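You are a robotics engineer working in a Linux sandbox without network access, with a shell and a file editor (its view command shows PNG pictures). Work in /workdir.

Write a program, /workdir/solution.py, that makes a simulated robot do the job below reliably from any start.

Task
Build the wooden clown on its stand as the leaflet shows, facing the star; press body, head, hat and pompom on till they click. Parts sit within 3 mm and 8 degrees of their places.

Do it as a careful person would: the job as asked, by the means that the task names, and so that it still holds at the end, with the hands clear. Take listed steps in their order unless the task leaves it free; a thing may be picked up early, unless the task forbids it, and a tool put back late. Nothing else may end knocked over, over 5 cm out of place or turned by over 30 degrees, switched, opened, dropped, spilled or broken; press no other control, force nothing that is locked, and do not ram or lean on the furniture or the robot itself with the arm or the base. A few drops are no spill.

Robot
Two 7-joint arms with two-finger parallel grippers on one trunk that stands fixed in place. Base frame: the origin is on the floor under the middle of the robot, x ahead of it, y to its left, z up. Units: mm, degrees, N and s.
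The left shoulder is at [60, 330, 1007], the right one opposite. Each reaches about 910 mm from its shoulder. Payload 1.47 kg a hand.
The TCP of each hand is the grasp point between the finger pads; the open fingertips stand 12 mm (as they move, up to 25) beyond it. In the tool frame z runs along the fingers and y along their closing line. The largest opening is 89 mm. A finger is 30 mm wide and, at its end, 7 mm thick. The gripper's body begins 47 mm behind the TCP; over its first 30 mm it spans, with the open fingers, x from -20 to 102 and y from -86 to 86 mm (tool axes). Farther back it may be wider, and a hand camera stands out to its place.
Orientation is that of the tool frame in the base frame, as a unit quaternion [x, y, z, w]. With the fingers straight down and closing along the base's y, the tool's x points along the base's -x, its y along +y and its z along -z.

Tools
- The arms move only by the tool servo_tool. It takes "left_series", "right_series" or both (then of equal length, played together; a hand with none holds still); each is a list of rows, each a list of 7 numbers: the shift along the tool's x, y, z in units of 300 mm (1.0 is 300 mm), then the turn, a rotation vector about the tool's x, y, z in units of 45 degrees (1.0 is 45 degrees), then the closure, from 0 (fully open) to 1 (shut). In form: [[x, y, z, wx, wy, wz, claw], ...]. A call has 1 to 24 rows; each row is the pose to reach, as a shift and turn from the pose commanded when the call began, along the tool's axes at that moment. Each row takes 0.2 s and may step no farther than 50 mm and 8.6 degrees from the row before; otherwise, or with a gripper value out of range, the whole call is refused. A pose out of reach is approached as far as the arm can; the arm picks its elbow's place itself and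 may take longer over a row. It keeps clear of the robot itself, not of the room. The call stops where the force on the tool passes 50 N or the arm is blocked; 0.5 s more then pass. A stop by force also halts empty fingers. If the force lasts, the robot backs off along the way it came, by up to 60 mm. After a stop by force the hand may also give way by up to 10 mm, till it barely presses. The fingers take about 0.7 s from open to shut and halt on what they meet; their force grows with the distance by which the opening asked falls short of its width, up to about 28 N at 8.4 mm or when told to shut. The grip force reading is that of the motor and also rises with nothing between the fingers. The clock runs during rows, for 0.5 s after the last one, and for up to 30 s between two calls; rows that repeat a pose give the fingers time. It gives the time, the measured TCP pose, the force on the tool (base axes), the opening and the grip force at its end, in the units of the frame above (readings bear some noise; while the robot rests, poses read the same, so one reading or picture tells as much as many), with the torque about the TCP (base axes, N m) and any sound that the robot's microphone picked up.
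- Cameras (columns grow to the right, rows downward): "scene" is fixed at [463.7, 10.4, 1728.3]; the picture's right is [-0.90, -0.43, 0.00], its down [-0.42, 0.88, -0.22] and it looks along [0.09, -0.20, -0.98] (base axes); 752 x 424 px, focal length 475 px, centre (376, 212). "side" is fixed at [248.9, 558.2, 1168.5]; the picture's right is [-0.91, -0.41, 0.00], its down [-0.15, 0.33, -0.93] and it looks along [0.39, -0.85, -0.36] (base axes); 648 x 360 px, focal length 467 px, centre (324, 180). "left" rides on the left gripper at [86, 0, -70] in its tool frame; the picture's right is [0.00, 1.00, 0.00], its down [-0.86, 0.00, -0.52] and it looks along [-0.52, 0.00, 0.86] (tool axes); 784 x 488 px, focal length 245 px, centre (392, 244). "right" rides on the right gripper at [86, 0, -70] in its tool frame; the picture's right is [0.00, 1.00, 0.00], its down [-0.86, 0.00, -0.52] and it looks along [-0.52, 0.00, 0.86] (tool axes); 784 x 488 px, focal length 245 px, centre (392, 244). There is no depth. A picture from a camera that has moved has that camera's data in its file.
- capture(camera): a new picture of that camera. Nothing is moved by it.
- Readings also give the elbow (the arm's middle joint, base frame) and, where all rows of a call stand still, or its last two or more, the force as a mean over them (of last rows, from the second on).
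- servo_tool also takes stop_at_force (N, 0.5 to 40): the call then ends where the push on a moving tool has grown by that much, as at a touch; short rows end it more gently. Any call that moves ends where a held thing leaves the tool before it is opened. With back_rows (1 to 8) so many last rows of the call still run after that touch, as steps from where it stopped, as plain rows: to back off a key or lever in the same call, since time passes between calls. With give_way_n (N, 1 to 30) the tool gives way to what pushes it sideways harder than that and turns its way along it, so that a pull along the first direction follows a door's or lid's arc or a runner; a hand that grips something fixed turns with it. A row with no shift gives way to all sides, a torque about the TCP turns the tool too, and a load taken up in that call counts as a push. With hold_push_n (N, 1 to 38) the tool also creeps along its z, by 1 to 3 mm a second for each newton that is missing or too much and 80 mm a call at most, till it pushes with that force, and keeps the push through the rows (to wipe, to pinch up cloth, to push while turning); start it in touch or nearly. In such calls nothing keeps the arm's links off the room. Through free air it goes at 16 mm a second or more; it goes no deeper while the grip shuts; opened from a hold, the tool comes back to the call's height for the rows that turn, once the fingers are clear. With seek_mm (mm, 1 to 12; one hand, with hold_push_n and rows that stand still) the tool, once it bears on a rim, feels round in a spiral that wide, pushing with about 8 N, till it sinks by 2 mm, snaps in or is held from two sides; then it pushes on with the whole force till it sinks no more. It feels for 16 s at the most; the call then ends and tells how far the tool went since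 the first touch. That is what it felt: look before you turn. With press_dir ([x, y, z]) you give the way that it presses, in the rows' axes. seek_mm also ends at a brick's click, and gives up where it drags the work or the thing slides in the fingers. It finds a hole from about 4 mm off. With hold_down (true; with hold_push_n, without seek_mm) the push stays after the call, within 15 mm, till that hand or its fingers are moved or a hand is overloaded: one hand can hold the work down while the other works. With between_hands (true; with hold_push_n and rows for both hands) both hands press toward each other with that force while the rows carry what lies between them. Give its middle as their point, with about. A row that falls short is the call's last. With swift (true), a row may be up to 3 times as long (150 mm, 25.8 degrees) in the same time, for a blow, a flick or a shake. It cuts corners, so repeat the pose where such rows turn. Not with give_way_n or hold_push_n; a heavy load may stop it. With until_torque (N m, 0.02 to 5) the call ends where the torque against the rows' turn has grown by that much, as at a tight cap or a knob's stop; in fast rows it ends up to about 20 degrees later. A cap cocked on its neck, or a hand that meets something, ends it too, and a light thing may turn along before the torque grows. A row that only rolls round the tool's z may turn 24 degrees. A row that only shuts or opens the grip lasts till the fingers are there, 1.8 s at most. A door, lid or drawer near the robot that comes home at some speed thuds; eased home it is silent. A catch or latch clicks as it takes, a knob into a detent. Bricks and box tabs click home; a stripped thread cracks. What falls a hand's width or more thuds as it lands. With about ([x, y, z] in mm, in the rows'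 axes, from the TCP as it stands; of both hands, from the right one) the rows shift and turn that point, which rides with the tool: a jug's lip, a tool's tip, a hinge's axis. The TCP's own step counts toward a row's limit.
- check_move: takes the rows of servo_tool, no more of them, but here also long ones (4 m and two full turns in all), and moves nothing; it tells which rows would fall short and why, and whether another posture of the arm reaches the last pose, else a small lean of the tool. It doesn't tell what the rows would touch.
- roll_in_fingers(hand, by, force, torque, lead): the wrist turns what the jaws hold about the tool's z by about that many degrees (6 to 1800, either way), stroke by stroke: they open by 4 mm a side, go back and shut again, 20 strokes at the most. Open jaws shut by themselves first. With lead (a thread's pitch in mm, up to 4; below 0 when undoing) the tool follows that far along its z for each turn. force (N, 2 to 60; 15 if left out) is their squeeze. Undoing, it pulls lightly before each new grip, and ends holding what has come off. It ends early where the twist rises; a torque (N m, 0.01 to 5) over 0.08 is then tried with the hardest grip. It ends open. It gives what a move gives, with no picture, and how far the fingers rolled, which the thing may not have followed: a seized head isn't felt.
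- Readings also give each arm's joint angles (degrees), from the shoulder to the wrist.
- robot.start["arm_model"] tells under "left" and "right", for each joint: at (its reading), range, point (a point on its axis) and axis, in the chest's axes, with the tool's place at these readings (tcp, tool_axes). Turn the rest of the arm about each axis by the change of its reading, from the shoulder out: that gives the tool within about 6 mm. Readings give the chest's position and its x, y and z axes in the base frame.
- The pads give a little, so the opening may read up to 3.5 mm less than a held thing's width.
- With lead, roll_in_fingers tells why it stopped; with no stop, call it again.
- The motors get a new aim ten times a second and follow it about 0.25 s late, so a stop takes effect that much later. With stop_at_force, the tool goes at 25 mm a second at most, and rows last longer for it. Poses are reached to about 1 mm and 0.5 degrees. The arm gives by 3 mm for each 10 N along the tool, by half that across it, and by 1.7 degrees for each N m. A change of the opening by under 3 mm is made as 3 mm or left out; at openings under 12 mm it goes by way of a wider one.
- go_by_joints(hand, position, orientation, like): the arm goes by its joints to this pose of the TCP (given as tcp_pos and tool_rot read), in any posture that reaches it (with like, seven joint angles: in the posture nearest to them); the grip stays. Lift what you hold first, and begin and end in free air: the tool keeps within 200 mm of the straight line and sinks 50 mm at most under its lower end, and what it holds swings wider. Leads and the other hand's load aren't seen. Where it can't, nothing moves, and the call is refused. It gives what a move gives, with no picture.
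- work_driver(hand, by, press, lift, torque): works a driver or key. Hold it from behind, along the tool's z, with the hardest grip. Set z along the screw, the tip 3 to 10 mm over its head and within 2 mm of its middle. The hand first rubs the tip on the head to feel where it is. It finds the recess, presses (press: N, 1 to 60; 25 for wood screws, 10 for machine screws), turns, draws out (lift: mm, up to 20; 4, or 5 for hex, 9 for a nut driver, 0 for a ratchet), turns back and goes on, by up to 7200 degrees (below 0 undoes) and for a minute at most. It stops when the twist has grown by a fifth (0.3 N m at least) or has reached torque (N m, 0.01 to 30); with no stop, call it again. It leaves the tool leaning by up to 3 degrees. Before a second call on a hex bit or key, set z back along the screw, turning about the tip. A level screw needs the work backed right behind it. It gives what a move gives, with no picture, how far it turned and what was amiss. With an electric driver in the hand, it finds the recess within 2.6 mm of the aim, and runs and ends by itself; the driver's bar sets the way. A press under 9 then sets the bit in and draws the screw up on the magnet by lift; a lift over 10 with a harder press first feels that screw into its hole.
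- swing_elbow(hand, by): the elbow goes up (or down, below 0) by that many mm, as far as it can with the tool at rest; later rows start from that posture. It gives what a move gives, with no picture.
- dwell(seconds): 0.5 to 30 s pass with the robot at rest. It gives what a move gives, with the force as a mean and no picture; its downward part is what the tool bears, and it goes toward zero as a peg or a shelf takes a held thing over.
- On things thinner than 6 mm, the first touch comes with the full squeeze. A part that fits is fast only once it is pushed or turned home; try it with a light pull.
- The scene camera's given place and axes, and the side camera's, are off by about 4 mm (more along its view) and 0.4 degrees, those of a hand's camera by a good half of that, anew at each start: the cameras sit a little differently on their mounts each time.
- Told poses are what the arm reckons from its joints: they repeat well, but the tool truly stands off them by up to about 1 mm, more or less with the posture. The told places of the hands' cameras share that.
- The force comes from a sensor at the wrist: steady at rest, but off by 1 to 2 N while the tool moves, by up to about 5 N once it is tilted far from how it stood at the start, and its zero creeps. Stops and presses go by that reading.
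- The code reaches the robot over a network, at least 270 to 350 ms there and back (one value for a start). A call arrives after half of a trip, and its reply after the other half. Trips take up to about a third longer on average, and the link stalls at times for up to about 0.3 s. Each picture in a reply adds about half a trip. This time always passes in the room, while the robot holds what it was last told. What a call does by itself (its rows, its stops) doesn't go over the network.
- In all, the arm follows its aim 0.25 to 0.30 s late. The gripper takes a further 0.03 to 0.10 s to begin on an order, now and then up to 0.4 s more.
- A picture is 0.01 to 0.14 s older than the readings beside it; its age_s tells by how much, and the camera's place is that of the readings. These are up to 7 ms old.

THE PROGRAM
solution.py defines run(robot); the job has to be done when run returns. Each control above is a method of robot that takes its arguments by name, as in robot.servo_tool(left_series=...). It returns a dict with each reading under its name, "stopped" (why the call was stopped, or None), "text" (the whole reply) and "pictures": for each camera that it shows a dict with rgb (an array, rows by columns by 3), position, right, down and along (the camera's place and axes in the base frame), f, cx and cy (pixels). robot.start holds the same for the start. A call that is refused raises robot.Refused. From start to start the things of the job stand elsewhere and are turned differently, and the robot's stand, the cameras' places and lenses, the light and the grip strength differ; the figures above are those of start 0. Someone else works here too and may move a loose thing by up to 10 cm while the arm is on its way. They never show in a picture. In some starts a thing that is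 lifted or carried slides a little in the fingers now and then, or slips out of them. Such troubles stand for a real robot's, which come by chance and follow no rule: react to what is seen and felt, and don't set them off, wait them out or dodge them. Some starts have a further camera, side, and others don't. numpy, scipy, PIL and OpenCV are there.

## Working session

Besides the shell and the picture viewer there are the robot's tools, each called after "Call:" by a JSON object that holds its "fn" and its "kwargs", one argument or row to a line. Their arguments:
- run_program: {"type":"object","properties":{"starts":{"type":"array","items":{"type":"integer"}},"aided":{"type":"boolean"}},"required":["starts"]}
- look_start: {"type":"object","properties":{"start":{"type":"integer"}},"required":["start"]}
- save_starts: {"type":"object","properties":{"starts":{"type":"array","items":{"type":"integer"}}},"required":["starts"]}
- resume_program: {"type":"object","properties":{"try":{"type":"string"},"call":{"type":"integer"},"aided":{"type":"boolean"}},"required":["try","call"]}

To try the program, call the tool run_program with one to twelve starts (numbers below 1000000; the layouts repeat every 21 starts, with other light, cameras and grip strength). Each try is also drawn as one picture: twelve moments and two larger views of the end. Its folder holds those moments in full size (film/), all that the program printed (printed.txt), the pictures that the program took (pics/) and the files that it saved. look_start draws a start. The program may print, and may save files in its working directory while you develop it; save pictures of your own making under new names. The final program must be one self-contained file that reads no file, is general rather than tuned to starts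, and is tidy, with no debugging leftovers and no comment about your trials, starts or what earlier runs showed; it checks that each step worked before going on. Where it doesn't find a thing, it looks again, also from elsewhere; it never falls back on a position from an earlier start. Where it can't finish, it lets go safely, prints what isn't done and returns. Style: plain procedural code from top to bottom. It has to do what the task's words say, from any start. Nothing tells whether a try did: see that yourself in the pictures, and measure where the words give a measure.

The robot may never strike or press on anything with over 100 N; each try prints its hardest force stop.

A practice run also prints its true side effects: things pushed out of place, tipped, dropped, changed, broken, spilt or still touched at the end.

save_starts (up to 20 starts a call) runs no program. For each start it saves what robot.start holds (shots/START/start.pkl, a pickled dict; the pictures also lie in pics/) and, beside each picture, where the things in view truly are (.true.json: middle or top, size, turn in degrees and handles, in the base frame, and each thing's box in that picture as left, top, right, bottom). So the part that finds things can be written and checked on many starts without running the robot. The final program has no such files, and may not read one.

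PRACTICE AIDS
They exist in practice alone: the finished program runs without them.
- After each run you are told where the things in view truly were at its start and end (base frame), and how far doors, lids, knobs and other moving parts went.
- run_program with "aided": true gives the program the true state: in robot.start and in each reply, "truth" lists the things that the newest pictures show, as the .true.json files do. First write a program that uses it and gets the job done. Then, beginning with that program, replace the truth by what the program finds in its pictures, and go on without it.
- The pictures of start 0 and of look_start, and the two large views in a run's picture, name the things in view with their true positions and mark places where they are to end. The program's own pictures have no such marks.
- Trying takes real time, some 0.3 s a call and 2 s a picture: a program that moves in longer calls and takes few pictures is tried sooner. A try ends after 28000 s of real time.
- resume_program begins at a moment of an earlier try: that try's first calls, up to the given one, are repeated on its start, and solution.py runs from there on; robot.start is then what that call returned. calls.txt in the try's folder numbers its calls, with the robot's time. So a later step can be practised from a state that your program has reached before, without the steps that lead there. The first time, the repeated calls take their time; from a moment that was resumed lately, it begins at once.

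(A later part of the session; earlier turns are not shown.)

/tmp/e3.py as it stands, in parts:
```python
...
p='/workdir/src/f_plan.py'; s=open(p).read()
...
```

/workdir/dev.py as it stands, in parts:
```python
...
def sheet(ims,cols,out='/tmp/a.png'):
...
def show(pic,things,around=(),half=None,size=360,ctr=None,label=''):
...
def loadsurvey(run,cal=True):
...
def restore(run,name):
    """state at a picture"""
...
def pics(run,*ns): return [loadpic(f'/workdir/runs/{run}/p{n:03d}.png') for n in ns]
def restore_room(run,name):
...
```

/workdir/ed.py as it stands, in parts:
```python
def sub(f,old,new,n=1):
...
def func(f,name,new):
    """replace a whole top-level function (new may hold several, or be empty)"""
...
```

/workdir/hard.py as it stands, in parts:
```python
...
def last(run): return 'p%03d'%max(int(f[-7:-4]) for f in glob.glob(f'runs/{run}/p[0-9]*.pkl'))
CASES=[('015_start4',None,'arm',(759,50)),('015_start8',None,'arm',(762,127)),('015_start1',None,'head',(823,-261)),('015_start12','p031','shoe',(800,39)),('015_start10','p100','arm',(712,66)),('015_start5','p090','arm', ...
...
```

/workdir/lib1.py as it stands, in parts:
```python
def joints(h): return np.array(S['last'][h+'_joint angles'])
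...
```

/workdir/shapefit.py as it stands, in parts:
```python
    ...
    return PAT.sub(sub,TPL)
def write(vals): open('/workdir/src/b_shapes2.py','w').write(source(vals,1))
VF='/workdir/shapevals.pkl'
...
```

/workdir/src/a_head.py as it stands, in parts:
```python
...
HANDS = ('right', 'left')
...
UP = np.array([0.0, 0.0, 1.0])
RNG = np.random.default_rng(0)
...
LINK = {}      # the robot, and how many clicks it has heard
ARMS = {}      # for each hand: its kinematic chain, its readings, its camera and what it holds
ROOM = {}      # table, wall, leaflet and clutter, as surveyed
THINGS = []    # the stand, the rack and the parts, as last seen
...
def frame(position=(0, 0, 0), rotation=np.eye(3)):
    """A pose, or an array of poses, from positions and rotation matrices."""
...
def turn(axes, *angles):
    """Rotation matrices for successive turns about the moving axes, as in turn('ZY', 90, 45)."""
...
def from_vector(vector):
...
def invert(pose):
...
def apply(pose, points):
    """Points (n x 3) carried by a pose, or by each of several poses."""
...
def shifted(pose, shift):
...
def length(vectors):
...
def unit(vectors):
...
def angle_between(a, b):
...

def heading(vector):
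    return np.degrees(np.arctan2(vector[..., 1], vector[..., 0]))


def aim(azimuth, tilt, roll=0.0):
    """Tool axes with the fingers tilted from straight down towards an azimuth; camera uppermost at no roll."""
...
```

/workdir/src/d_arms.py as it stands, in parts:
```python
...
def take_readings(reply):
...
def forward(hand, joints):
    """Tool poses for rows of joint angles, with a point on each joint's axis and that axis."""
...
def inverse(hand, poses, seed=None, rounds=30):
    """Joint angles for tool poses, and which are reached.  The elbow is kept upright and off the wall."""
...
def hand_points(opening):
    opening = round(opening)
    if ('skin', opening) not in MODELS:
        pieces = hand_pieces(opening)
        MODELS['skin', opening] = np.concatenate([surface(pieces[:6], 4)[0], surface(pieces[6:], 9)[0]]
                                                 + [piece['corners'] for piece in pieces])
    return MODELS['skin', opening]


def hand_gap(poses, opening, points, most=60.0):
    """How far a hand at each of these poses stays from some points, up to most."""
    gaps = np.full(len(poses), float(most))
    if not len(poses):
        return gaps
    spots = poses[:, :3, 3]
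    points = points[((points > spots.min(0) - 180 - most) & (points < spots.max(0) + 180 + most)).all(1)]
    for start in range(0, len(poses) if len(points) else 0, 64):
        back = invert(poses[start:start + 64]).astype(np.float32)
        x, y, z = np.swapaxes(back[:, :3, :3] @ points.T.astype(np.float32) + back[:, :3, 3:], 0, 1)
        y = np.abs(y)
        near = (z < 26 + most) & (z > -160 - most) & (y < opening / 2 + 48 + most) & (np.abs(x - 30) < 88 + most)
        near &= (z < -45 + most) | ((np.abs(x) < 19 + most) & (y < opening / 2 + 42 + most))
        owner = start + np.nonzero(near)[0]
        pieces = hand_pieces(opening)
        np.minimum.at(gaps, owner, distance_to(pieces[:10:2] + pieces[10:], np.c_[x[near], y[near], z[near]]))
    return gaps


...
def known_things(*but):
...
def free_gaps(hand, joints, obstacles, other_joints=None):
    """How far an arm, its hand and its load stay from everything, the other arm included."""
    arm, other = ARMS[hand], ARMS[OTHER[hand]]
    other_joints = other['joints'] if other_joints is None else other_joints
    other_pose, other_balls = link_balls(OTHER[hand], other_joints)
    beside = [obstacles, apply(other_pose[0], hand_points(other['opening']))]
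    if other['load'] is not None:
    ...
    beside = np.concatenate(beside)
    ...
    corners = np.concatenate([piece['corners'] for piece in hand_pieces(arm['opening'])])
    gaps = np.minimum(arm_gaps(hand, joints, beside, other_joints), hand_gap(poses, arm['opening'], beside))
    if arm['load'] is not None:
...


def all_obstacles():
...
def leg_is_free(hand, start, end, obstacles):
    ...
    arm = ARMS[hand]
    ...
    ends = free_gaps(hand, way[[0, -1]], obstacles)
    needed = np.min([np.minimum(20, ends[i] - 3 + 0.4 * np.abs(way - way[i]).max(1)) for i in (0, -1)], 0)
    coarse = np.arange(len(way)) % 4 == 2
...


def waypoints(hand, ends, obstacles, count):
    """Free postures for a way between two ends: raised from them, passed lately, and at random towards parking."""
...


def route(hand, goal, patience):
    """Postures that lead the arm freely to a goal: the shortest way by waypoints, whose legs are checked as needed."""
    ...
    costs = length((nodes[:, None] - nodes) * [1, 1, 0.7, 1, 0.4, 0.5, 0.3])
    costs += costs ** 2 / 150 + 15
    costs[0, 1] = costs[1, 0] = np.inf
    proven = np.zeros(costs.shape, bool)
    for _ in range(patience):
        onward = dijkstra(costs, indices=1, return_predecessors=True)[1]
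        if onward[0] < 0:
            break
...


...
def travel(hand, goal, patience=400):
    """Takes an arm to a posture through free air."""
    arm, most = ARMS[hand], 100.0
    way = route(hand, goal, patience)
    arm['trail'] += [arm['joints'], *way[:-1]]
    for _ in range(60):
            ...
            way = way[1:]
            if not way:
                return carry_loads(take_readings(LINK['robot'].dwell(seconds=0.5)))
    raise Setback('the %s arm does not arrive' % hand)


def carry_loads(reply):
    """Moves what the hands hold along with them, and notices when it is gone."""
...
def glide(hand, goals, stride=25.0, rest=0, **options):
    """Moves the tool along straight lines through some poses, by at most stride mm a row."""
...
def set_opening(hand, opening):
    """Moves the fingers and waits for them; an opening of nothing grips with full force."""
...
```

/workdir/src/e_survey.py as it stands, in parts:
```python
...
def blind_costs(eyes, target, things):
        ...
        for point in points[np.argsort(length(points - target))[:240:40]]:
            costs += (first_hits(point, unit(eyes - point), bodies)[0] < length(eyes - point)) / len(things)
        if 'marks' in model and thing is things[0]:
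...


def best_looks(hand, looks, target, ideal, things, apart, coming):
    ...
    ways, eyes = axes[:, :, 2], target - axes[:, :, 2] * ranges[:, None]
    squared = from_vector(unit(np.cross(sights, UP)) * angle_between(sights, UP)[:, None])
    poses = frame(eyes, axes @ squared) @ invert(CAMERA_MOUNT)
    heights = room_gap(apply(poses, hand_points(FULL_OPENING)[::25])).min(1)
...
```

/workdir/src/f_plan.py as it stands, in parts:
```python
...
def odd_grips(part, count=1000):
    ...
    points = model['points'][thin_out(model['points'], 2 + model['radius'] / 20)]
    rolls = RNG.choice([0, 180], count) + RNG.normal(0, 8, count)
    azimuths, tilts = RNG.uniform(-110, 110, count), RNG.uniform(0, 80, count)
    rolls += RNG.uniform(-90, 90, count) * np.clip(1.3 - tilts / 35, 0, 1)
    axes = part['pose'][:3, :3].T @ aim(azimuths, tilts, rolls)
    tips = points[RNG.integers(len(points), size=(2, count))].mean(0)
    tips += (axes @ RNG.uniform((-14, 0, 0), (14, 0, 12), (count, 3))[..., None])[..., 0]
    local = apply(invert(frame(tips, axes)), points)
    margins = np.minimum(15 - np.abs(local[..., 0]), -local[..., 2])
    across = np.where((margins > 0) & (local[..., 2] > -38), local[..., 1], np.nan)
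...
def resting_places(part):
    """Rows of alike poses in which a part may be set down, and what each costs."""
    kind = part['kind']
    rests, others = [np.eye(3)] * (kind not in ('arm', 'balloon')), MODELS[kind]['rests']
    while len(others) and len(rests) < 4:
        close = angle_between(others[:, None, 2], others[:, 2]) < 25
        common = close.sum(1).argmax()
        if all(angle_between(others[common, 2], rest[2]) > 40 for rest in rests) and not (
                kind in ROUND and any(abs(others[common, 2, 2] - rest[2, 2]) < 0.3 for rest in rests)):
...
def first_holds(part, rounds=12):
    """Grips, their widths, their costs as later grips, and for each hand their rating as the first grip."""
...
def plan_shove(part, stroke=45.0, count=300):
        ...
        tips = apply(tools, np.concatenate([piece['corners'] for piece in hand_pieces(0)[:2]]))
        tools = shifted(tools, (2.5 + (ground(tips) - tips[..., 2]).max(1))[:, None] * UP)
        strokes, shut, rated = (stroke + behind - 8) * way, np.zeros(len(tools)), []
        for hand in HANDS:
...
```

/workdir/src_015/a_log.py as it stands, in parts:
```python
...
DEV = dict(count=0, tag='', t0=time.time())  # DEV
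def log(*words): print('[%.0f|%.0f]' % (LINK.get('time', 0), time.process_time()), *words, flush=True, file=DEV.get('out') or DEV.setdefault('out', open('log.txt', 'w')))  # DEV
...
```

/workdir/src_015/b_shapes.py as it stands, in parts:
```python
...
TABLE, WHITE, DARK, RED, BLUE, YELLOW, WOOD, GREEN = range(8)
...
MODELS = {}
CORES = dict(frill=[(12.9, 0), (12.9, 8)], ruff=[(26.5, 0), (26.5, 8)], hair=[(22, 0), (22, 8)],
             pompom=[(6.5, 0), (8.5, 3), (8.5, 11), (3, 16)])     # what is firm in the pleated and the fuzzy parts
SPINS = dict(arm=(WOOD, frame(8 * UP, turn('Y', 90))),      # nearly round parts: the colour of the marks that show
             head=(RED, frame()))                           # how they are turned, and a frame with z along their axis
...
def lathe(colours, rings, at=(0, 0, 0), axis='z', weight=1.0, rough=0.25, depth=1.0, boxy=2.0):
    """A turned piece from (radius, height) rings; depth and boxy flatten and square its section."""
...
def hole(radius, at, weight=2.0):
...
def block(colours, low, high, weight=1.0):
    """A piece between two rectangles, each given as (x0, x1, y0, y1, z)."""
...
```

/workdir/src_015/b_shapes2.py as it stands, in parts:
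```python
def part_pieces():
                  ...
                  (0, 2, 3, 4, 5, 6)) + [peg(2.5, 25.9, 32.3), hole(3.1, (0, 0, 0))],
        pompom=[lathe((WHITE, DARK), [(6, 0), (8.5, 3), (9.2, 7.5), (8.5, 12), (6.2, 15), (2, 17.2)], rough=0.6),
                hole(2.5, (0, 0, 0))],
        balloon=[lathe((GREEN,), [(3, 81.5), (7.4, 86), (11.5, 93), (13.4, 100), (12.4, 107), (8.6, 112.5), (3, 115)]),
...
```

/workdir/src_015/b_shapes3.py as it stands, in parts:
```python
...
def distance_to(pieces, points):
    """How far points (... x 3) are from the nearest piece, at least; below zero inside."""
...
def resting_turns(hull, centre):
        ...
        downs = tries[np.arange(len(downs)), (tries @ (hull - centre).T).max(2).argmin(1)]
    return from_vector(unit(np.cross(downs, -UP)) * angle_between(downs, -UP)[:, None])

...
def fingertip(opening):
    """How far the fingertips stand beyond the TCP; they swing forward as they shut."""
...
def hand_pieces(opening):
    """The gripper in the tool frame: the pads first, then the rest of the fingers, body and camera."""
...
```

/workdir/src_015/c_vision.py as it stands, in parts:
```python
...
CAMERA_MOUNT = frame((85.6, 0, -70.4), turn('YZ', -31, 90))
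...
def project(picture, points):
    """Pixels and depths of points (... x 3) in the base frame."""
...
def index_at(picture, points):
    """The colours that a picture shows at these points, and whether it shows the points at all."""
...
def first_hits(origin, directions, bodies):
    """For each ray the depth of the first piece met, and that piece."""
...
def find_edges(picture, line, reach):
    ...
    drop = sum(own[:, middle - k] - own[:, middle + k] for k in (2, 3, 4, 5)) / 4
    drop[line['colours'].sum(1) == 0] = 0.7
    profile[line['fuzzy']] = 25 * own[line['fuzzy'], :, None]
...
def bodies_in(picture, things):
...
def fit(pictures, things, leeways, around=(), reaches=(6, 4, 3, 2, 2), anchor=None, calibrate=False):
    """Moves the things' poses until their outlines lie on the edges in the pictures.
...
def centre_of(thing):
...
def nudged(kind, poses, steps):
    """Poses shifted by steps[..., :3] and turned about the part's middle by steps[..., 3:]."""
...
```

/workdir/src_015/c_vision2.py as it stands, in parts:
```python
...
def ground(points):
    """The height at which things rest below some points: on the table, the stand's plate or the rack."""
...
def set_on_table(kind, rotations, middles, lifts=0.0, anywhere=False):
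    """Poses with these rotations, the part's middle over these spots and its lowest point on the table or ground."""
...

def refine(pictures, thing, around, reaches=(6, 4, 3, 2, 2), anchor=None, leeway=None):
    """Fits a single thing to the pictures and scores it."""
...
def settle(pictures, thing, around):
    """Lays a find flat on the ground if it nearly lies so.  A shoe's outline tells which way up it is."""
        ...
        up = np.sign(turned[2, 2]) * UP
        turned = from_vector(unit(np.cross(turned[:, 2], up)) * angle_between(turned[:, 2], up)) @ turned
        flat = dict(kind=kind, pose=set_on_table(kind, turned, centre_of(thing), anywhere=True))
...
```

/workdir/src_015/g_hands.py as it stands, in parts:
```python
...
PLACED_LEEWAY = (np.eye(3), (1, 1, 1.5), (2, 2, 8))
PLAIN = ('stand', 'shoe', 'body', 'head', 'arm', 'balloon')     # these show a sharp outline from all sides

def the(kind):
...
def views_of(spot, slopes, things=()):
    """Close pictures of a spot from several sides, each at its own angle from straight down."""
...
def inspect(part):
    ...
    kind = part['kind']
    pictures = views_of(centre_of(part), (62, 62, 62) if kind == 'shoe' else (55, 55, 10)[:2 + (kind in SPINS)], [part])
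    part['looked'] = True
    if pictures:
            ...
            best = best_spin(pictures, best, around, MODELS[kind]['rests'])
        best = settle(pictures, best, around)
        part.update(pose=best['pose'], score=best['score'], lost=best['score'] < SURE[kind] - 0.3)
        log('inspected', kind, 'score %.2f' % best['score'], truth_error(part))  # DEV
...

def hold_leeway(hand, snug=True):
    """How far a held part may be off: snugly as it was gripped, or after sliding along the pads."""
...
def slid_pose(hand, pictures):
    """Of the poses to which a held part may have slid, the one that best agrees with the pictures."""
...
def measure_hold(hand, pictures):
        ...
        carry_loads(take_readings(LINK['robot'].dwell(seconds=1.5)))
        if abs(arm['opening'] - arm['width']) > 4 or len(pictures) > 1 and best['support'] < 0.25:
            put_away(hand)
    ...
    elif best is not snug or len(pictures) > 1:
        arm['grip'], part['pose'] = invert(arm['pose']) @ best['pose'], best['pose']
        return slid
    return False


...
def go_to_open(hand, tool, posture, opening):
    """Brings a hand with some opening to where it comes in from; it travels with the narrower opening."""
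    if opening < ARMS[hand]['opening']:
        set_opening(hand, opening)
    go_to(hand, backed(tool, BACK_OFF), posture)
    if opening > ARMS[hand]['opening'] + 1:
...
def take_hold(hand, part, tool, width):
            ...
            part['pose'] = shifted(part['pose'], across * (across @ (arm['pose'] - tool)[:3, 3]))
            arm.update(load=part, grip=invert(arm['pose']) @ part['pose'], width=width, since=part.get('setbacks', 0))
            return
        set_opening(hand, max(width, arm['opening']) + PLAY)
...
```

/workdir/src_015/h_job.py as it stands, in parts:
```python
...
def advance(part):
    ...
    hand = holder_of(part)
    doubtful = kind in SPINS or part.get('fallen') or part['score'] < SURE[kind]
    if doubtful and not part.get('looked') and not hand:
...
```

```bash
cd /workdir && ./lg 015_start10 2 700 880 | grep -E "glide|==|gripped|still|SETBACK|shove|plan" | cut -c1-150; ./lg 015_start10 2 960 992 | grep -E "glide|==|gripped|still|SETBACK|hold" | cut -c1-170
```

```text
[703|113] shove 0.0 left cost 24.8
[703|114] shove 180.0 right cost 11.1
[703|116] shove -90.0 left cost 5.8
[703|117] shove -60.0 right cost 8.6
[703|119] shove -30.0 left cost 10.8
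[703|119] == arm shove left tilt 40 width None
[716|119] glide left [650.2 33.7 792.5] err [ 0.4 -0.2 -0.7] F [ 0.1 -0.6 -0.2] w 0.0 
[723|119] glide left [675. 99.3 811.6] err [-0.5 -0. -0.3] F [-0.3 0.1 0.2] w 0.0 
[725|119] glide left [697.2 99.8 787.1] err [ 0.4 -0.4 0.4] F [-0.4 0.7 -0.1] w 0.0 
[728|119] glide left [697.5 52.6 786.7] err [ 0.3 0.7 -0.4] F [-0.4 0.4 -0.1] w 0.0 
[730|119] glide left [668. 54.5 821.7] err [-0.4 0.5 0.7] F [-0.1 0.3 -0.1] w 0.0 
[737|120] picture p107 left arm shove
[744|121] picture p108 left arm shove
[748|121] picture p109 left arm shove
[762|124] picture p110 left arm shove
[771|125] picture p111 left arm shove
[777|125] picture p112 left arm shove
[777|130] shove 0.0 left cost 25.2
[777|131] shove 180.0 right cost 8.8
[777|132] shove -120.0 left cost 4.2
[777|133] shove -90.0 left cost 7.0
[777|134] shove -60.0 left cost 8.4
[777|137] shove -30.0 right cost 8.4
[777|137] == arm shove left tilt 51 width None
[799|138] glide left [685.9 110.3 805.7] err [-0.2 -0.2 -0.1] F [-0.2 0.3 0.9] w 0.0 
[801|138] glide left [709.5 99. 784.8] err [ 0.6 0.5 -0.4] F [-0.4 0.8 0.9] w 0.0 
[804|138] glide left [684.1 55.8 785.1] err [-0.4 0.2 0.3] F [-0.5 0.7 0.7] w 0.0 
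[806|138] glide left [654.1 74.1 813.3] err [-0.3 -0.5 0.1] F [-0.3 0.7 0.8] w 0.0 
[812|138] picture p113 left arm shove
[818|139] picture p114 left arm shove
[823|139] picture p115 left arm shove
[832|142] picture p116 left arm shove
[843|143] picture p117 left arm shove
[850|144] picture p118 left arm shove
[850|150] plan arm left total 17.1 first 8.7 grips 7055 127
[850|150] == arm pick left tilt 4 width 61.8
[864|150] glide left [703.3 61.9 810.6] err [0. 0. 0.] F [-0.2 -0.3 -0.4] w 69.8 
[864|150] still there? arm support 0.91 of 73 moved [ 0.2 0.1 -0. ] [ 0. -0.6 0.8] <err [-1.5 0.2 -0.4] tilt 127/126 yaw 2>
[866|150] glide left [705. 62.3 800.1] err [0.8 0.5 1.2] F [ 0. -0.5 -0.4] w 69.8 
[868|150] glide left [704.7 58.9 766.3] err [ 0.2 -0.9 0.4] F [ 0.1 -0.3 0.2] w 69.8 
[870|150] glide left [704.7 59.1 766.1] err [ 0. 0.2 -0.2] F [ 0.1 -0.4 0.4] w 37.1 
[870|150] gripped arm opening 37.1 of 61.8
[872|150] glide left [704.7 59.2 766.1] err [0. 0.1 0. ] F [ 0.1 -0.1 0.2] w 69.5 
[874|150] glide left [703.2 62.6 810. ] err [ 0.2 0.4 -0.2] F [ 0.1 -0.5 -0.3] w 69.5 
[874|150] SETBACK the left hand got no hold of the arm
[979|170] glide left [586.5 -91.8 861.4] err [0. 0. 0.1] F [-0.5 -0.2 0.9] w 35.3 
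[979|170] hold arm 2 support 0.78 of 197 score 0.96 shift [-0.9 0.6 -0.1] turn [-1.6 0.1 0.7] <err [-1.4 0.7 -0.6] tilt 92/91 yaw -15> marked 0.37
[982|171] glide left [ 589.1 -100.1 857.3] err [ 0.5 -0.3 0.4] F [-0.5 -0.3 1.2] w 35.3 
[984|171] glide left [ 595.3 -127.1 840.3] err [ 0.4 0.9 -0.5] F [-0.5 -0.3 1. ] w 35.3 
[985|171] glide left [ 594.7 -127.3 841.5] err [-0.6 -0.2 0.2] F [-0.4 -0.1 1. ] w 35.3 
[987|171] glide left [ 594.5 -126.3 842.1] err [-0.2 1. 0.6] F [-1.8 2.7 3.2] w 0.0 
[987|171] gripped arm opening 0.0 of 13.6
[989|171] glide left [ 594.4 -127.6 841.2] err [-0.1 -1.3 -0.9] F [-0.3 0. 1.1] w 22.0 
[990|171] glide left [585.3 -91.9 861.5] err [-0.8 0.1 0.4] F [-0.4 -0.4 1.3] w 22.0 
[990|171] SETBACK the left hand got no hold of the arm
[990|174] == arm pass left tilt 31 width 13.6
```

```bash
cd /workdir && cat > e.py <<'E'
from ed import *
sub('b_shapes',"pompom=[(6.5, 0), (8.5, 3), (8.5, 11), (3, 16)])","pompom=[(4.8, 0), (8.5, 5.3), (8.4, 8), (6.7, 13), (2.5, 15.8)])")
sub('b_shapes2',"""        pompom=[lathe((WHITE, DARK), [(6, 0), (8.5, 3), (9.2, 7.5), (8.5, 12), (6.2, 15), (2, 17.2)], rough=0.6),
                hole(2.5, (0, 0, 0))],""","""        pompom=[lathe((WHITE, DARK), [(4.9, 0), (6.9, 2), (7.9, 4)], rough=0.3), hole(2.5, (0, 0, 0)),
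                lathe((WHITE, DARK), [(7.9, 4), (9.2, 7.5), (8.5, 12), (6.2, 15), (2, 17.2)], rough=0.6)],""")
sub('c_vision',"drop[line['colours'].sum(1) == 0] = 0.7","drop[(line['colours'].sum(1) != 1) & ~line['fuzzy']] = 0.7")
sub('c_vision2',"def refine(pictures","""def turn_to_tufts(pictures, thing, around, margin=0.25):
    \"\"\"Turns the pompom about its middle if its tufts, bald cap and hole agree better with the pictures; tells if so.\"\"\"
    axis, middle, count = thing['pose'][:3, 2], centre_of(thing), 700
    heights = np.linspace(-1, 1, count)
    ways = np.r_[[axis], turn('ZY', 137.5 * np.arange(count), np.degrees(np.arccos(heights)))[:, :, 2]]
    tufted = np.interp(ways @ ways.T, (-0.85, -0.72, -0.45, -0.1), (0, -1, -1, 1))
    votes = np.zeros(len(ways))
    for picture in pictures:
        eye, points = picture['pose'][:3, 3], middle + 8.2 * ways
        scale = picture['f'] / project(picture, middle)[1]
        facing = (unit(eye - points) * ways).sum(1)
        seen = index_at(picture, points)[1] & (facing > 0.15)
        seen &= first_hits(eye, unit(points - eye), bodies_in(picture, around))[0] > length(points - eye)
        if (seen & (facing > 0.4)).sum() < 25:
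            continue
        grey = np.log(picture['rgb'].mean(2) + 10)
        blurs = [cv2.GaussianBlur(grey, (0, 0), size * scale) for size in (0.5, 1.0, 2.6)]
        speckle = cv2.GaussianBlur(np.abs(grey - blurs[0]), (0, 0), 0.6 * scale)
        column, row = np.where(seen[:, None], project(picture, points)[0], 0).astype(int).T
        weights = seen * np.clip(facing - 0.35, 0, 0.4)
        speckle = np.log(speckle[row, column] + 1e-3)
        speckle = np.clip(speckle - np.percentile(speckle[weights > 0], 75) + 0.55, -0.5, 0.5)
        closeness = min(1, scale / 2) ** 2
        votes += closeness * tufted @ (weights * speckle) / 15
        column, row = np.where(seen[:, None], project(picture, middle + 7.2 * ways)[0], 0).astype(int).T
        pitted = seen * np.minimum(facing, 0.6) * np.clip(((blurs[2] - blurs[1])[row, column] - 0.12) * 8, -1.2, 2)
        votes += closeness * pitted[(ways @ ways.T).argmin(1)]
    best = votes.argmax() * (votes.max() > votes[0] + margin)
    if best: log('  tufts by %.0f votes %.2f against %.2f' % (angle_between(axis, ways[best]), votes[best], votes[0]))  # DEV
    DEV['votes'] = votes, ways  # DEV
    swing = unit(np.cross(axis, ways[best])) * angle_between(axis, ways[best])
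    thing['pose'] = nudged(thing['kind'], thing['pose'], np.r_[0, 0, 0, swing])
    return best > 0


def refine(pictures""")
E
./py e.py; cat > v.py <<'E'
from dev import *
DEV['out']=open('/dev/null','w')
rows=pickle.load(open('/tmp/pom.pkl','rb'))
groups={}
for r in rows:
    if r[4]<260 and not r[8]: groups.setdefault((r[0],tuple(r[6])),[]).append(r)
ims=[]
print(MODELS['pompom']['middle'],np.unique(angle_between(MODELS['pompom']['rests'][:,:,2],UP).round(),return_counts=True))
for (run,c),rs in groups.items():
    rs=sorted(rs,key=lambda r:r[4])[:3]
    restore(run,'p%03d'%rs[-1][1]); ps=pics(run,*[r[1] for r in rs])
    t=dict(kind='pompom',pose=frame(np.array(c)-[0,0,8],turn('X',0)))
    around=[x for x in known_things() if x['kind']!='pompom']
    fit(ps,[t],[(np.eye(3),(2,2,2),(1,1,1))],around)
    t0=time.process_time(); turn_to_tufts(ps,t,around); v,w=DEV['votes']; t1=time.process_time()-t0
    a0=angle_between(t['pose'][:3,2],UP); far=angle_between(w,t['pose'][:3,2])>35
    refine(ps,t,around)
    print(run,[(r[1],r[4]) for r in rs],'true',rs[0][5],'got %.0f then %.0f'%(a0,angle_between(t['pose'][:3,2],UP)),'votes %.2f next %.2f support %.2f'%(v.max(),v[far].max(),t['support']),'%.2fs'%t1)
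    ims+=[show(p,[t],around,half=13,size=150,label='%s %s'%(run[9:],p['name'][-7:-4])) for p in ps]
sheet(ims,9)
E
./py v.py
```

```text
[ 0.01 -0.01  6.68] (array([  0.,  45.,  63.,  64.,  92., 109., 146., 180.]), array([24, 23,  3, 35, 17, 64, 32,  2]))
015_start0 [(190, 166)] true 0 got 0 then 0 votes 0.57 next 0.57 support 0.82 0.02s
015_start0 [(201, 102), (200, 163)] true 1 got 35 then 30 votes 1.32 next 1.09 support 0.50 0.04s
015_start10 [(217, 163)] true 0 got 0 then 0 votes 0.59 next 0.59 support 0.87 0.02s
015_start10 [(239, 99), (240, 101), (238, 148)] true 107 got 114 then 109 votes 3.36 next 1.09 support 0.74 0.05s
015_start10 [(269, 100), (270, 103), (268, 165)] true 147 got 154 then 147 votes 3.66 next 0.23 support 0.84 0.05s
015_start10 [(276, 99), (275, 101), (277, 151)] true 108 got 117 then 106 votes 1.75 next 0.56 support 0.76 0.05s
015_start10 [(286, 99), (287, 101), (284, 148)] true 108 got 113 then 110 votes 5.14 next 1.53 support 0.79 0.05s
015_start10 [(292, 101), (293, 102), (291, 146)] true 108 got 112 then 111 votes 4.27 next 0.19 support 0.76 0.05s
015_start10 [(322, 101), (323, 103), (324, 165)] true 108 got 128 then 109 votes 1.59 next 0.72 support 0.78 0.05s
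015_start10 [(355, 165)] true 107 got 101 then 103 votes 0.40 next 0.22 support 0.89 0.03s
015_start2 [(201, 163)] true 0 got 0 then 0 votes 0.62 next 0.62 support 0.80 0.02s
015_start2 [(212, 106), (211, 164)] true 2 got 85 then 71 votes 1.34 next 1.03 support 0.55 0.06s
015_start3 [(212, 164)] true 0 got 0 then 0 votes 0.45 next 0.45 support 0.83 0.02s
015_start3 [(224, 102), (223, 103), (221, 157)] true 54 got 65 then 53 votes 1.69 next 0.82 support 0.80 0.07s
015_start5 [(205, 161)] true 0 got 0 then 0 votes 0.55 next 0.55 support 0.89 0.02s
015_start5 [(216, 110), (215, 160)] true 0 got 39 then 44 votes 1.34 next 1.21 support 0.63 0.05s
015_start6 [(215, 164)] true 0 got 0 then 0 votes 0.59 next 0.59 support 0.90 0.02s
015_start6 [(239, 108), (238, 166)] true 0 got 40 then 30 votes 1.19 next 0.98 support 0.48 0.04s
015_start9 [(208, 164)] true 0 got 0 then 0 votes 0.58 next 0.58 support 0.89 0.02s
015_start9 [(218, 163), (219, 171)] true 1 got 22 then 23 votes 0.73 next 0.52 support 0.57 0.04s
```

View /tmp/a.png

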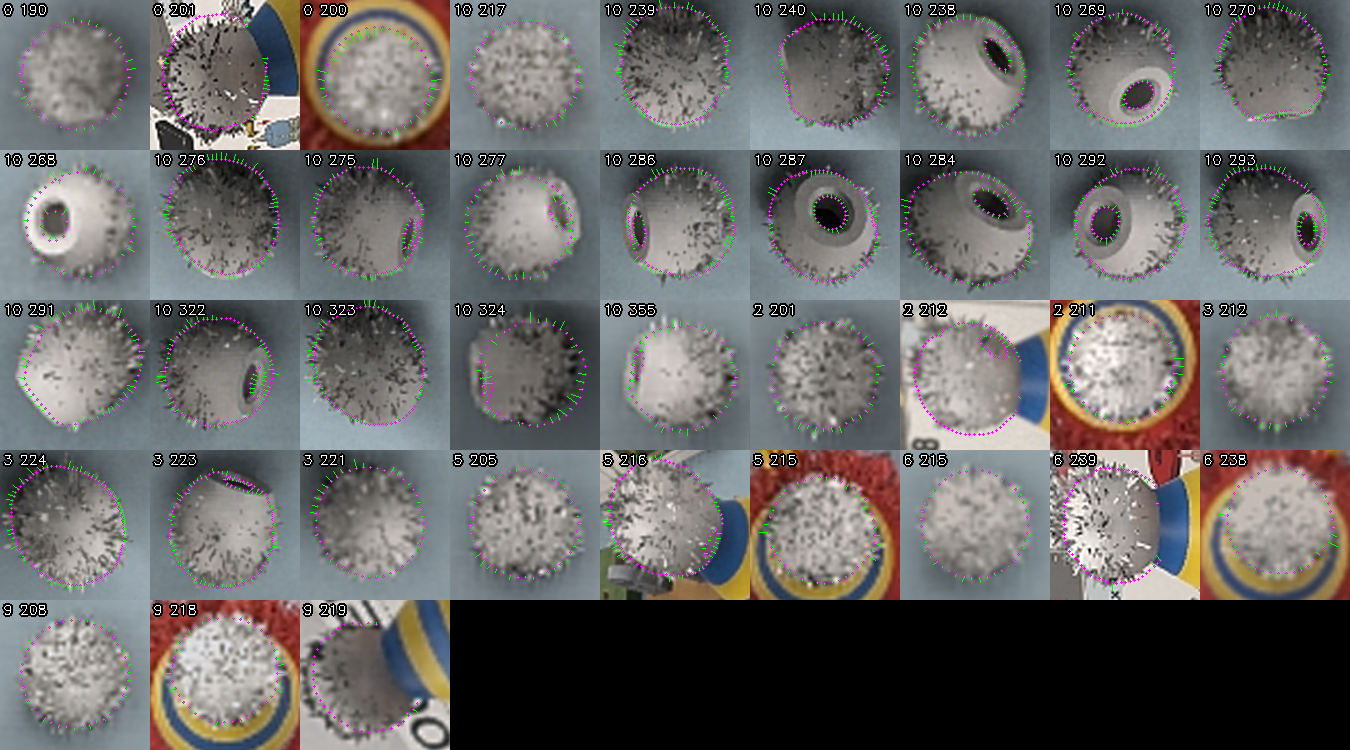

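```bash
cd /workdir && cat > e.py <<'E'
from ed import *
# pompom
sub('c_vision2',"def turn_to_tufts(pictures, thing, around, margin=0.25):","def turn_to_tufts(pictures, thing, around, margin):")
sub('c_vision2',"axis, middle, count = thing['pose'][:3, 2], centre_of(thing), 700","axis, count = thing['pose'][:3, 2], 700\n    middle = thing['pose'][:3, 3] + 7.5 * axis")
sub('c_vision2',"""    swing = unit(np.cross(axis, ways[best])) * angle_between(axis, ways[best])
    thing['pose'] = nudged(thing['kind'], thing['pose'], np.r_[0, 0, 0, swing])
""","""    thing['pose'] = frame(middle, swing_between(axis, ways[best])) @ shifted(thing['pose'], -middle)
""")
sub('a_head',"def heading(vector):",'''def swing_between(a, b):
    """The least turn that takes one direction to another."""
    return from_vector(unit(np.cross(a, b)) * angle_between(a, b)[..., None])


def heading(vector):''')
sub('c_vision2',"turned = from_vector(unit(np.cross(turned[:, 2], up)) * angle_between(turned[:, 2], up)) @ turned","turned = swing_between(turned[:, 2], up) @ turned")
sub('b_shapes3',"return from_vector(unit(np.cross(downs, -UP)) * angle_between(downs, -UP)[:, None])","return swing_between(downs, -UP)")
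sub('e_survey',"""    squared = from_vector(unit(np.cross(sights, UP)) * angle_between(sights, UP)[:, None])
    poses = frame(eyes, axes @ squared) @ invert(CAMERA_MOUNT)""","""    poses = frame(eyes, axes @ swing_between(sights, UP)) @ invert(CAMERA_MOUNT)""")
sub('g_hands',"""    pictures = views_of(centre_of(part), (62, 62, 62) if kind == 'shoe' else (55, 55, 10)[:2 + (kind in SPINS)], [part])
""","""    slopes = (62, 62, 62) if kind == 'shoe' else (55, 55, 10)[:2 + (kind in MARKED)]
    pictures = views_of(centre_of(part), slopes, [part])
""")
sub('g_hands',"""        best = settle(pictures, best, around)
""","""        if kind == 'pompom':
            best['pose'] = set_on_table(kind, np.eye(3), centre_of(best), anywhere=True)
            turn_to_tufts(pictures, refine(pictures, best, around), around, 0.3)
            refine(pictures, best, around)
        best = settle(pictures, best, around)
""")
sub('g_hands',"PLAIN = (","MARKED = (*SPINS, 'pompom')                                     # only small marks show how these lie\nPLAIN = (")
sub('h_job',"doubtful = kind in SPINS or","doubtful = kind in MARKED or")
# hold
func('g_hands','hold_leeway','''def hold_leeway(hand, slide=1.0, twist=1.0):
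    """How far a held part may be off, in units of a snug hold.  It slides down the pads, along the first axis."""
    across = ARMS[hand]['pose'][:3, 1]
    down = unit(across * across[2] - UP + 0.01 * ARMS[hand]['pose'][:3, 2])
    return (np.stack([down, across, np.cross(down, across)], 1), (1.1 * slide, 0.5, 0.7 + 0.4 * twist),
            (0.5 + 0.7 * twist, 1.2 * twist, 0.5 + 0.7 * twist))
''')
sub('g_hands',"""    kind = part['kind']
    best = snug = refine(pictures, dict(part), around, (4, 3, 2, 2), hand, hold_leeway(hand))
    margin = (0.03 if kind in PLAIN else 0.1) * (1 + (len(pictures) == 1))
    for pose in [part['pose']] + ([slid_pose(hand, pictures)] if snug['support'] < 0.7 else []):
        rival = refine(pictures, dict(part, pose=pose), around, (8, 6, 4, 3, 2), hand, hold_leeway(hand, False))
        log(""","""    kind, settled = part['kind'], arm['pose'] @ arm['settled']
    best = snug = refine(pictures, dict(part, pose=settled), around, (4, 3, 2, 2), hand, hold_leeway(hand))
    margin = (0.03 if kind in PLAIN else 0.08) * (1 + (len(pictures) == 1))
    rivals = [(shifted(settled, 4 * hold_leeway(hand)[0][:, 0]), 1), (part['pose'], 6)]
    if kind == 'pompom':
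        turned = dict(snug)
        if turn_to_tufts(pictures, turned, around, 1.2):
            best, rivals = refine(pictures, turned, around, (4, 3, 2, 2), hand, hold_leeway(hand, 2, 6)), []
    elif snug['support'] < 0.7:
        rivals.append((slid_pose(hand, pictures), 6))
    for pose, twist in rivals:
        rival = refine(pictures, dict(part, pose=pose), around, (8, 6, 4, 3, 2), hand, hold_leeway(hand, 3, twist))
        log(""")
sub('g_hands',"or len(pictures) > 1 and best['support'] < 0.25:","or len(pictures) > 1 and best['support'] < 0.2:")
sub('g_hands',"""        arm['grip'], part['pose'] = invert(arm['pose']) @ best['pose'], best['pose']
        return slid""","""        arm['grip'], part['pose'] = invert(arm['pose']) @ best['pose'], best['pose']
        if best is not snug or len(pictures) > 2:
            arm['settled'] = arm['grip']
        return slid""")
sub('g_hands',"""            arm.update(load=part, grip=invert(arm['pose']) @ part['pose'], width=width, since=part.get('setbacks', 0))
""","""            grip = invert(arm['pose']) @ part['pose']
            arm.update(load=part, grip=grip, settled=grip, width=width, since=part.get('setbacks', 0))
""")
sub('e_survey',"costs += (first_hits(point, unit(eyes - point), bodies)[0] < length(eyes - point)) / len(things)","""hidden = first_hits(point, unit(eyes - point), bodies)[0] < length(eyes - point)
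            costs += hidden * (1 if thing is things[0] else 1 / len(things))""")
# travel
sub('d_arms','''def hand_gap(poses, opening, points, most=60.0):
    """How far a hand at each of these poses stays from some points, up to most."""
    gaps = np.full(len(poses), float(most))
''','''def hand_gap(poses, opening, points, most=60.0, webbed=False):
    """How far a hand at each of these poses stays from some points, up to most.

    A webbed hand also fills the space through which its fingers shut.
    """
    gaps, pieces = np.full(len(poses), float(most)), hand_pieces(opening)
    pieces = pieces[:10:2] + pieces[10:]
    if webbed:
        pieces.append(block((DARK,), (-15, 15, 0, 1 + opening / 2, -47), (-15, 15, 0, 1 + opening / 2, fingertip(18))))
''')
sub('d_arms',"""        pieces = hand_pieces(opening)
        np.minimum.at(gaps, owner, distance_to(pieces[:10:2] + pieces[10:], np.c_[x[near], y[near], z[near]]))""","""        np.minimum.at(gaps, owner, distance_to(pieces, np.c_[x[near], y[near], z[near]]))""")
sub('d_arms',"hand_gap(poses, arm['opening'], beside))","hand_gap(poses, arm['opening'], beside, 40, True))")
sub('d_arms',"np.minimum(20, ends[i] - 3 + 0.4","np.minimum(20, ends[i] - 2 + 0.4")
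sub('d_arms',"def waypoints(",'''def way_out(hand, joints):
    """The end of a short, straight way that takes a hand from a tight spot to where it may safely swing about."""
    obstacles, steps = all_obstacles(), np.arange(8, 73, 8)
    gap = free_gaps(hand, joints[None], obstacles)[0]
    if gap > 17:
        return joints
    pose = forward(hand, joints)[0][0]
    back, inward = -pose[:3, 2], unit((ARMS[hand]['pivots'][0] - pose[:3, 3]) * [1, 1, 0])
    ways = unit(np.r_[[back, UP, back + UP, inward, inward + UP], back + RNG.normal(0, 0.5, (7, 3))])
    postures, reached = inverse(hand, shifted(pose, ways[:, None] * steps[:, None]), joints, 9)
    gaps = np.where(reached, free_gaps(hand, postures, obstacles), -np.inf).reshape(len(ways), -1)
    worth = np.minimum(gaps, 22) - steps / 16 - np.arange(len(ways))[:, None] / 6
    worth[np.minimum.accumulate(gaps, 1) < min(gap - 1, 8)] = -np.inf
    return postures[worth.argmax()] if worth.max() > gap else joints


def get_clear(hand):
    arm = ARMS[hand]
    posture = way_out(hand, arm['joints'])
    if posture is not arm['joints']:
        glide(hand, forward(hand, posture)[0], 12)


def waypoints(''')
sub('d_arms','''    """Takes an arm to a posture through free air."""
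    arm, most = ARMS[hand], 100.0
    way = route(hand, goal, patience)
''','''    """Takes an arm to a posture through free air: by its joints, but straight out of and into tight spots."""
    arm, most, end = ARMS[hand], 100.0, goal
    if np.abs(arm['joints'] - end).max() < 5:
        return glide(hand, forward(hand, end)[0], 12)
    get_clear(hand)
    goal = way_out(hand, end)
    way = route(hand, goal, patience)
''')
sub('d_arms',"""            if not way:
                return carry_loads(take_readings(LINK['robot'].dwell(seconds=0.5)))""","""            if not way and goal is not end:
                return glide(hand, forward(hand, end)[0], 12)
            if not way:
                return carry_loads(take_readings(LINK['robot'].dwell(seconds=0.5)))""")
sub('d_arms',"""    costs += costs ** 2 / 150 + 15
""","""    costs += costs ** 2 / 150 + 15
    if ARMS[hand]['load'] is not None:       # a load is best carried low, and not over the table's far side
        spots = forward(hand, nodes)[0][:, :3, 3]
        risks = np.maximum(0, spots[:, 2] - ROOM['top'] - 100) / 10 + np.maximum(0, spots[:, 0] - 690) / 3
        costs += risks + risks[:, None]
""")
sub('g_hands',"""    if opening < ARMS[hand]['opening']:
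        set_opening(hand, opening)""","""    if opening < ARMS[hand]['opening']:
        get_clear(hand)
        set_opening(hand, opening)""")
# odd grips
sub('f_plan',"""    rolls = RNG.choice([0, 180], count) + RNG.normal(0, 8, count)
    azimuths, tilts = RNG.uniform(-110, 110, count), RNG.uniform(0, 80, count)
    rolls += RNG.uniform(-90, 90, count) * np.clip(1.3 - tilts / 35, 0, 1)
    axes = part['pose'][:3, :3].T @ aim(azimuths, tilts, rolls)
    tips = points[RNG.integers(len(points), size=(2, count))].mean(0)
    tips += (axes @ RNG.uniform((-14, 0, 0), (14, 0, 12), (count, 3))[..., None])[..., 0]
    local = apply(invert(frame(tips, axes)), points)
""","""    tilts, lying = RNG.uniform(0, 75, count), apply(part['pose'], points)
    rolls = RNG.choice([0, 180], count) + RNG.uniform(-90, 90, count) * np.minimum(1, 12 / (tilts + 1))
    axes = aim(RNG.uniform(-90, 90, count), tilts, rolls)
    tips = lying[RNG.integers(len(points), size=(2, count))].mean(0)
    tips += (axes @ RNG.uniform((-14, 0, 0), (14, 0, 12), (count, 3))[..., None])[..., 0]
    tips[:, 2] = np.maximum(tips[:, 2], lying[:, 2].min() + 2 + np.abs(axes[:, 2, :2]) @ (15.5, 22))
    tips, axes = apply(invert(part['pose']), tips), part['pose'][:3, :3].T @ axes
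    local = apply(invert(frame(tips, axes)), points)
""")
# shove: tips low enough
sub('f_plan',"""        tools = shifted(tools, (2.5 + (ground(tips) - tips[..., 2]).max(1))[:, None] * UP)
""","""        tools = shifted(tools, (own[:, 2].min() + 2.5 - tips[..., 2].min(1))[:, None] * UP)
""")
E
./py e.py && ./py hard.py && cat > v.py <<'E'
from hard import *
for run,name,kind,spot in CASES:
    if kind=='head': continue
    restore_room(run,name or last(run))
    for h in HANDS: ARMS[h]['load']=None; ARMS[h]['joints']=ARMS[h]['parked']
    parts=[t for t in known_things() if t['kind']==kind and 'seat' not in t]
    part=min(parts,key=lambda t:length(centre_of(t)[:2]-(spot or (800,100))))
    b=the('balloon'); print(invert(the('rack')['pose'])@b['pose'][:,3]); b['pose']=shifted(b['pose'],[-170,0,0])
    t=time.process_time(); g,w,s,picks=first_holds(part)
    print(run,kind,centre_of(part),len(g),np.isfinite(s).sum(),[(h,np.isfinite(picks[h][0]).sum(),'%.1f'%picks[h][0].min()) for h in HANDS],'%.1f s'%(time.process_time()-t),flush=True)
E
./py v.py
```

```text
015_start4 arm [759.74  46.6  748.59] 5057 4430 [('right', np.int64(0), 'inf'), ('left', np.int64(0), 'inf')] 1.6 s
015_start8 arm [757.04 124.86 747.47] 4670 4432 [('right', np.int64(0), 'inf'), ('left', np.int64(0), 'inf')] 0.9 s
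015_start1 head [ 823.55 -261.25  763.69] 7168 1572 [('right', np.int64(165), '3.0'), ('left', np.int64(0), 'inf')] 2.3 s
015_start12 shoe [800.52  39.41 747.29] 2180 768 [('right', np.int64(0), 'inf'), ('left', np.int64(1), '8.0')] 1.2 s
015_start10 arm [712.87  65.7  747.01] 4870 4442 [('right', np.int64(6), '5.1'), ('left', np.int64(12), '6.1')] 1.4 s
015_start5 arm [774.2   99.95 747.24] 4738 4432 [('right', np.int64(0), 'inf'), ('left', np.int64(0), 'inf')] 0.9 s
015_start5 arm [566.75  53.2  747.46] 4502 4502 [('right', np.int64(8), '2.6'), ('left', np.int64(9), '1.7')] 0.5 s
[81.48  0.21  4.46  1.  ]
015_start4 arm [759.74  46.6  748.59] 5057 4430 [('right', np.int64(0), 'inf'), ('left', np.int64(0), 'inf')] 1.6 s
[81.57  0.74  3.42  1.  ]
015_start8 arm [757.04 124.86 747.47] 4432 4432 [('right', np.int64(0), 'inf'), ('left', np.int64(2), '2.3')] 0.3 s
[-81.61  -0.12   3.64   1.  ]
015_start12 shoe [800.52  39.41 747.29] 768 768 [('right', np.int64(5), '2.5'), ('left', np.int64(9), '1.2')] 0.3 s
[81.51  0.66  2.68  1.  ]
015_start10 arm [712.87  65.7  747.01] 4442 4442 [('right', np.int64(0), 'inf'), ('left', np.int64(2), '2.5')] 0.4 s
[81.56  0.08  3.37  1.  ]
015_start5 arm [774.2   99.95 747.24] 4432 4432 [('right', np.int64(2), '2.2'), ('left', np.int64(10), '1.3')] 0.5 s
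```

```bash
cd /workdir && cat > v.py <<'E'
from dev import *
DEV['out']=open('/dev/null','w')
import copy
MODELS['rack']['pieces']+=[hole(2.9,(x,0,16)) for x in (-81.5,0,81.5)]
ims=[]
for run in ('015_start4','015_start8','015_start1'):
    d=pickle.load(open(f'rooms/{run}.pkl','rb')); 
    ps,tr=loadsurvey(run,cal=False); ROOM.update(d['room']); THINGS[:]=d['things']
    for h in HANDS: ARMS[h]['mount']=d['mounts'][h]
    for p in ps: p['pose']=p['told']@ARMS[p['hand']]['mount']
    rack=the('rack'); refine(ps,rack,known_things(rack)); print(rack['pose'][:3,3],heading(rack['pose'][:3,0]),invert(rack['pose'])@the('balloon')['pose'][:,3],[t for t in tr if t['kind']=='balloon'])
    for x in (-81.5,0,81.5):
        c=apply(rack['pose'],np.array([[x,0,16.]]))[0]
        p=min([p for p in ps if index_at(p,c[None])[1][0]],key=lambda p:length(p['pose'][:3,3]-c))
        ims.append(show(p,[rack],[],half=28,size=260,ctr=c))
sheet(ims,3)
E
./py v.py
```

```text
[639.81  70.57 740.06] 0.04166305061845211 [81.06  0.19  4.5   1.  ] [{'name': 'wooden balloon', 'centre': [725.0, 67.0, 801.0], 'size': [27.0, 27.0, 115.0], 'yaw': -90.0, 'tilt': 5, 'foot_top_z': [742.0, 860.0], 'kind': 'balloon'}]
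[639.88 119.97 739.92] -179.98242985947252 [-80.89  -0.43   3.61   1.  ] [{'name': 'wooden balloon', 'centre': [725.0, 117.0, 801.0], 'size': [27.0, 27.0, 115.0], 'yaw': -90.0, 'tilt': 5, 'foot_top_z': [742.0, 860.0], 'kind': 'balloon'}]
[640.55  20.21 739.92] 179.91866628984306 [-81.74  -0.21   3.58   1.  ] [{'name': 'wooden balloon', 'centre': [725.0, 17.0, 801.0], 'size': [27.0, 27.0, 115.0], 'yaw': -90.0, 'tilt': 5, 'foot_top_z': [742.0, 860.0], 'kind': 'balloon'}]
```

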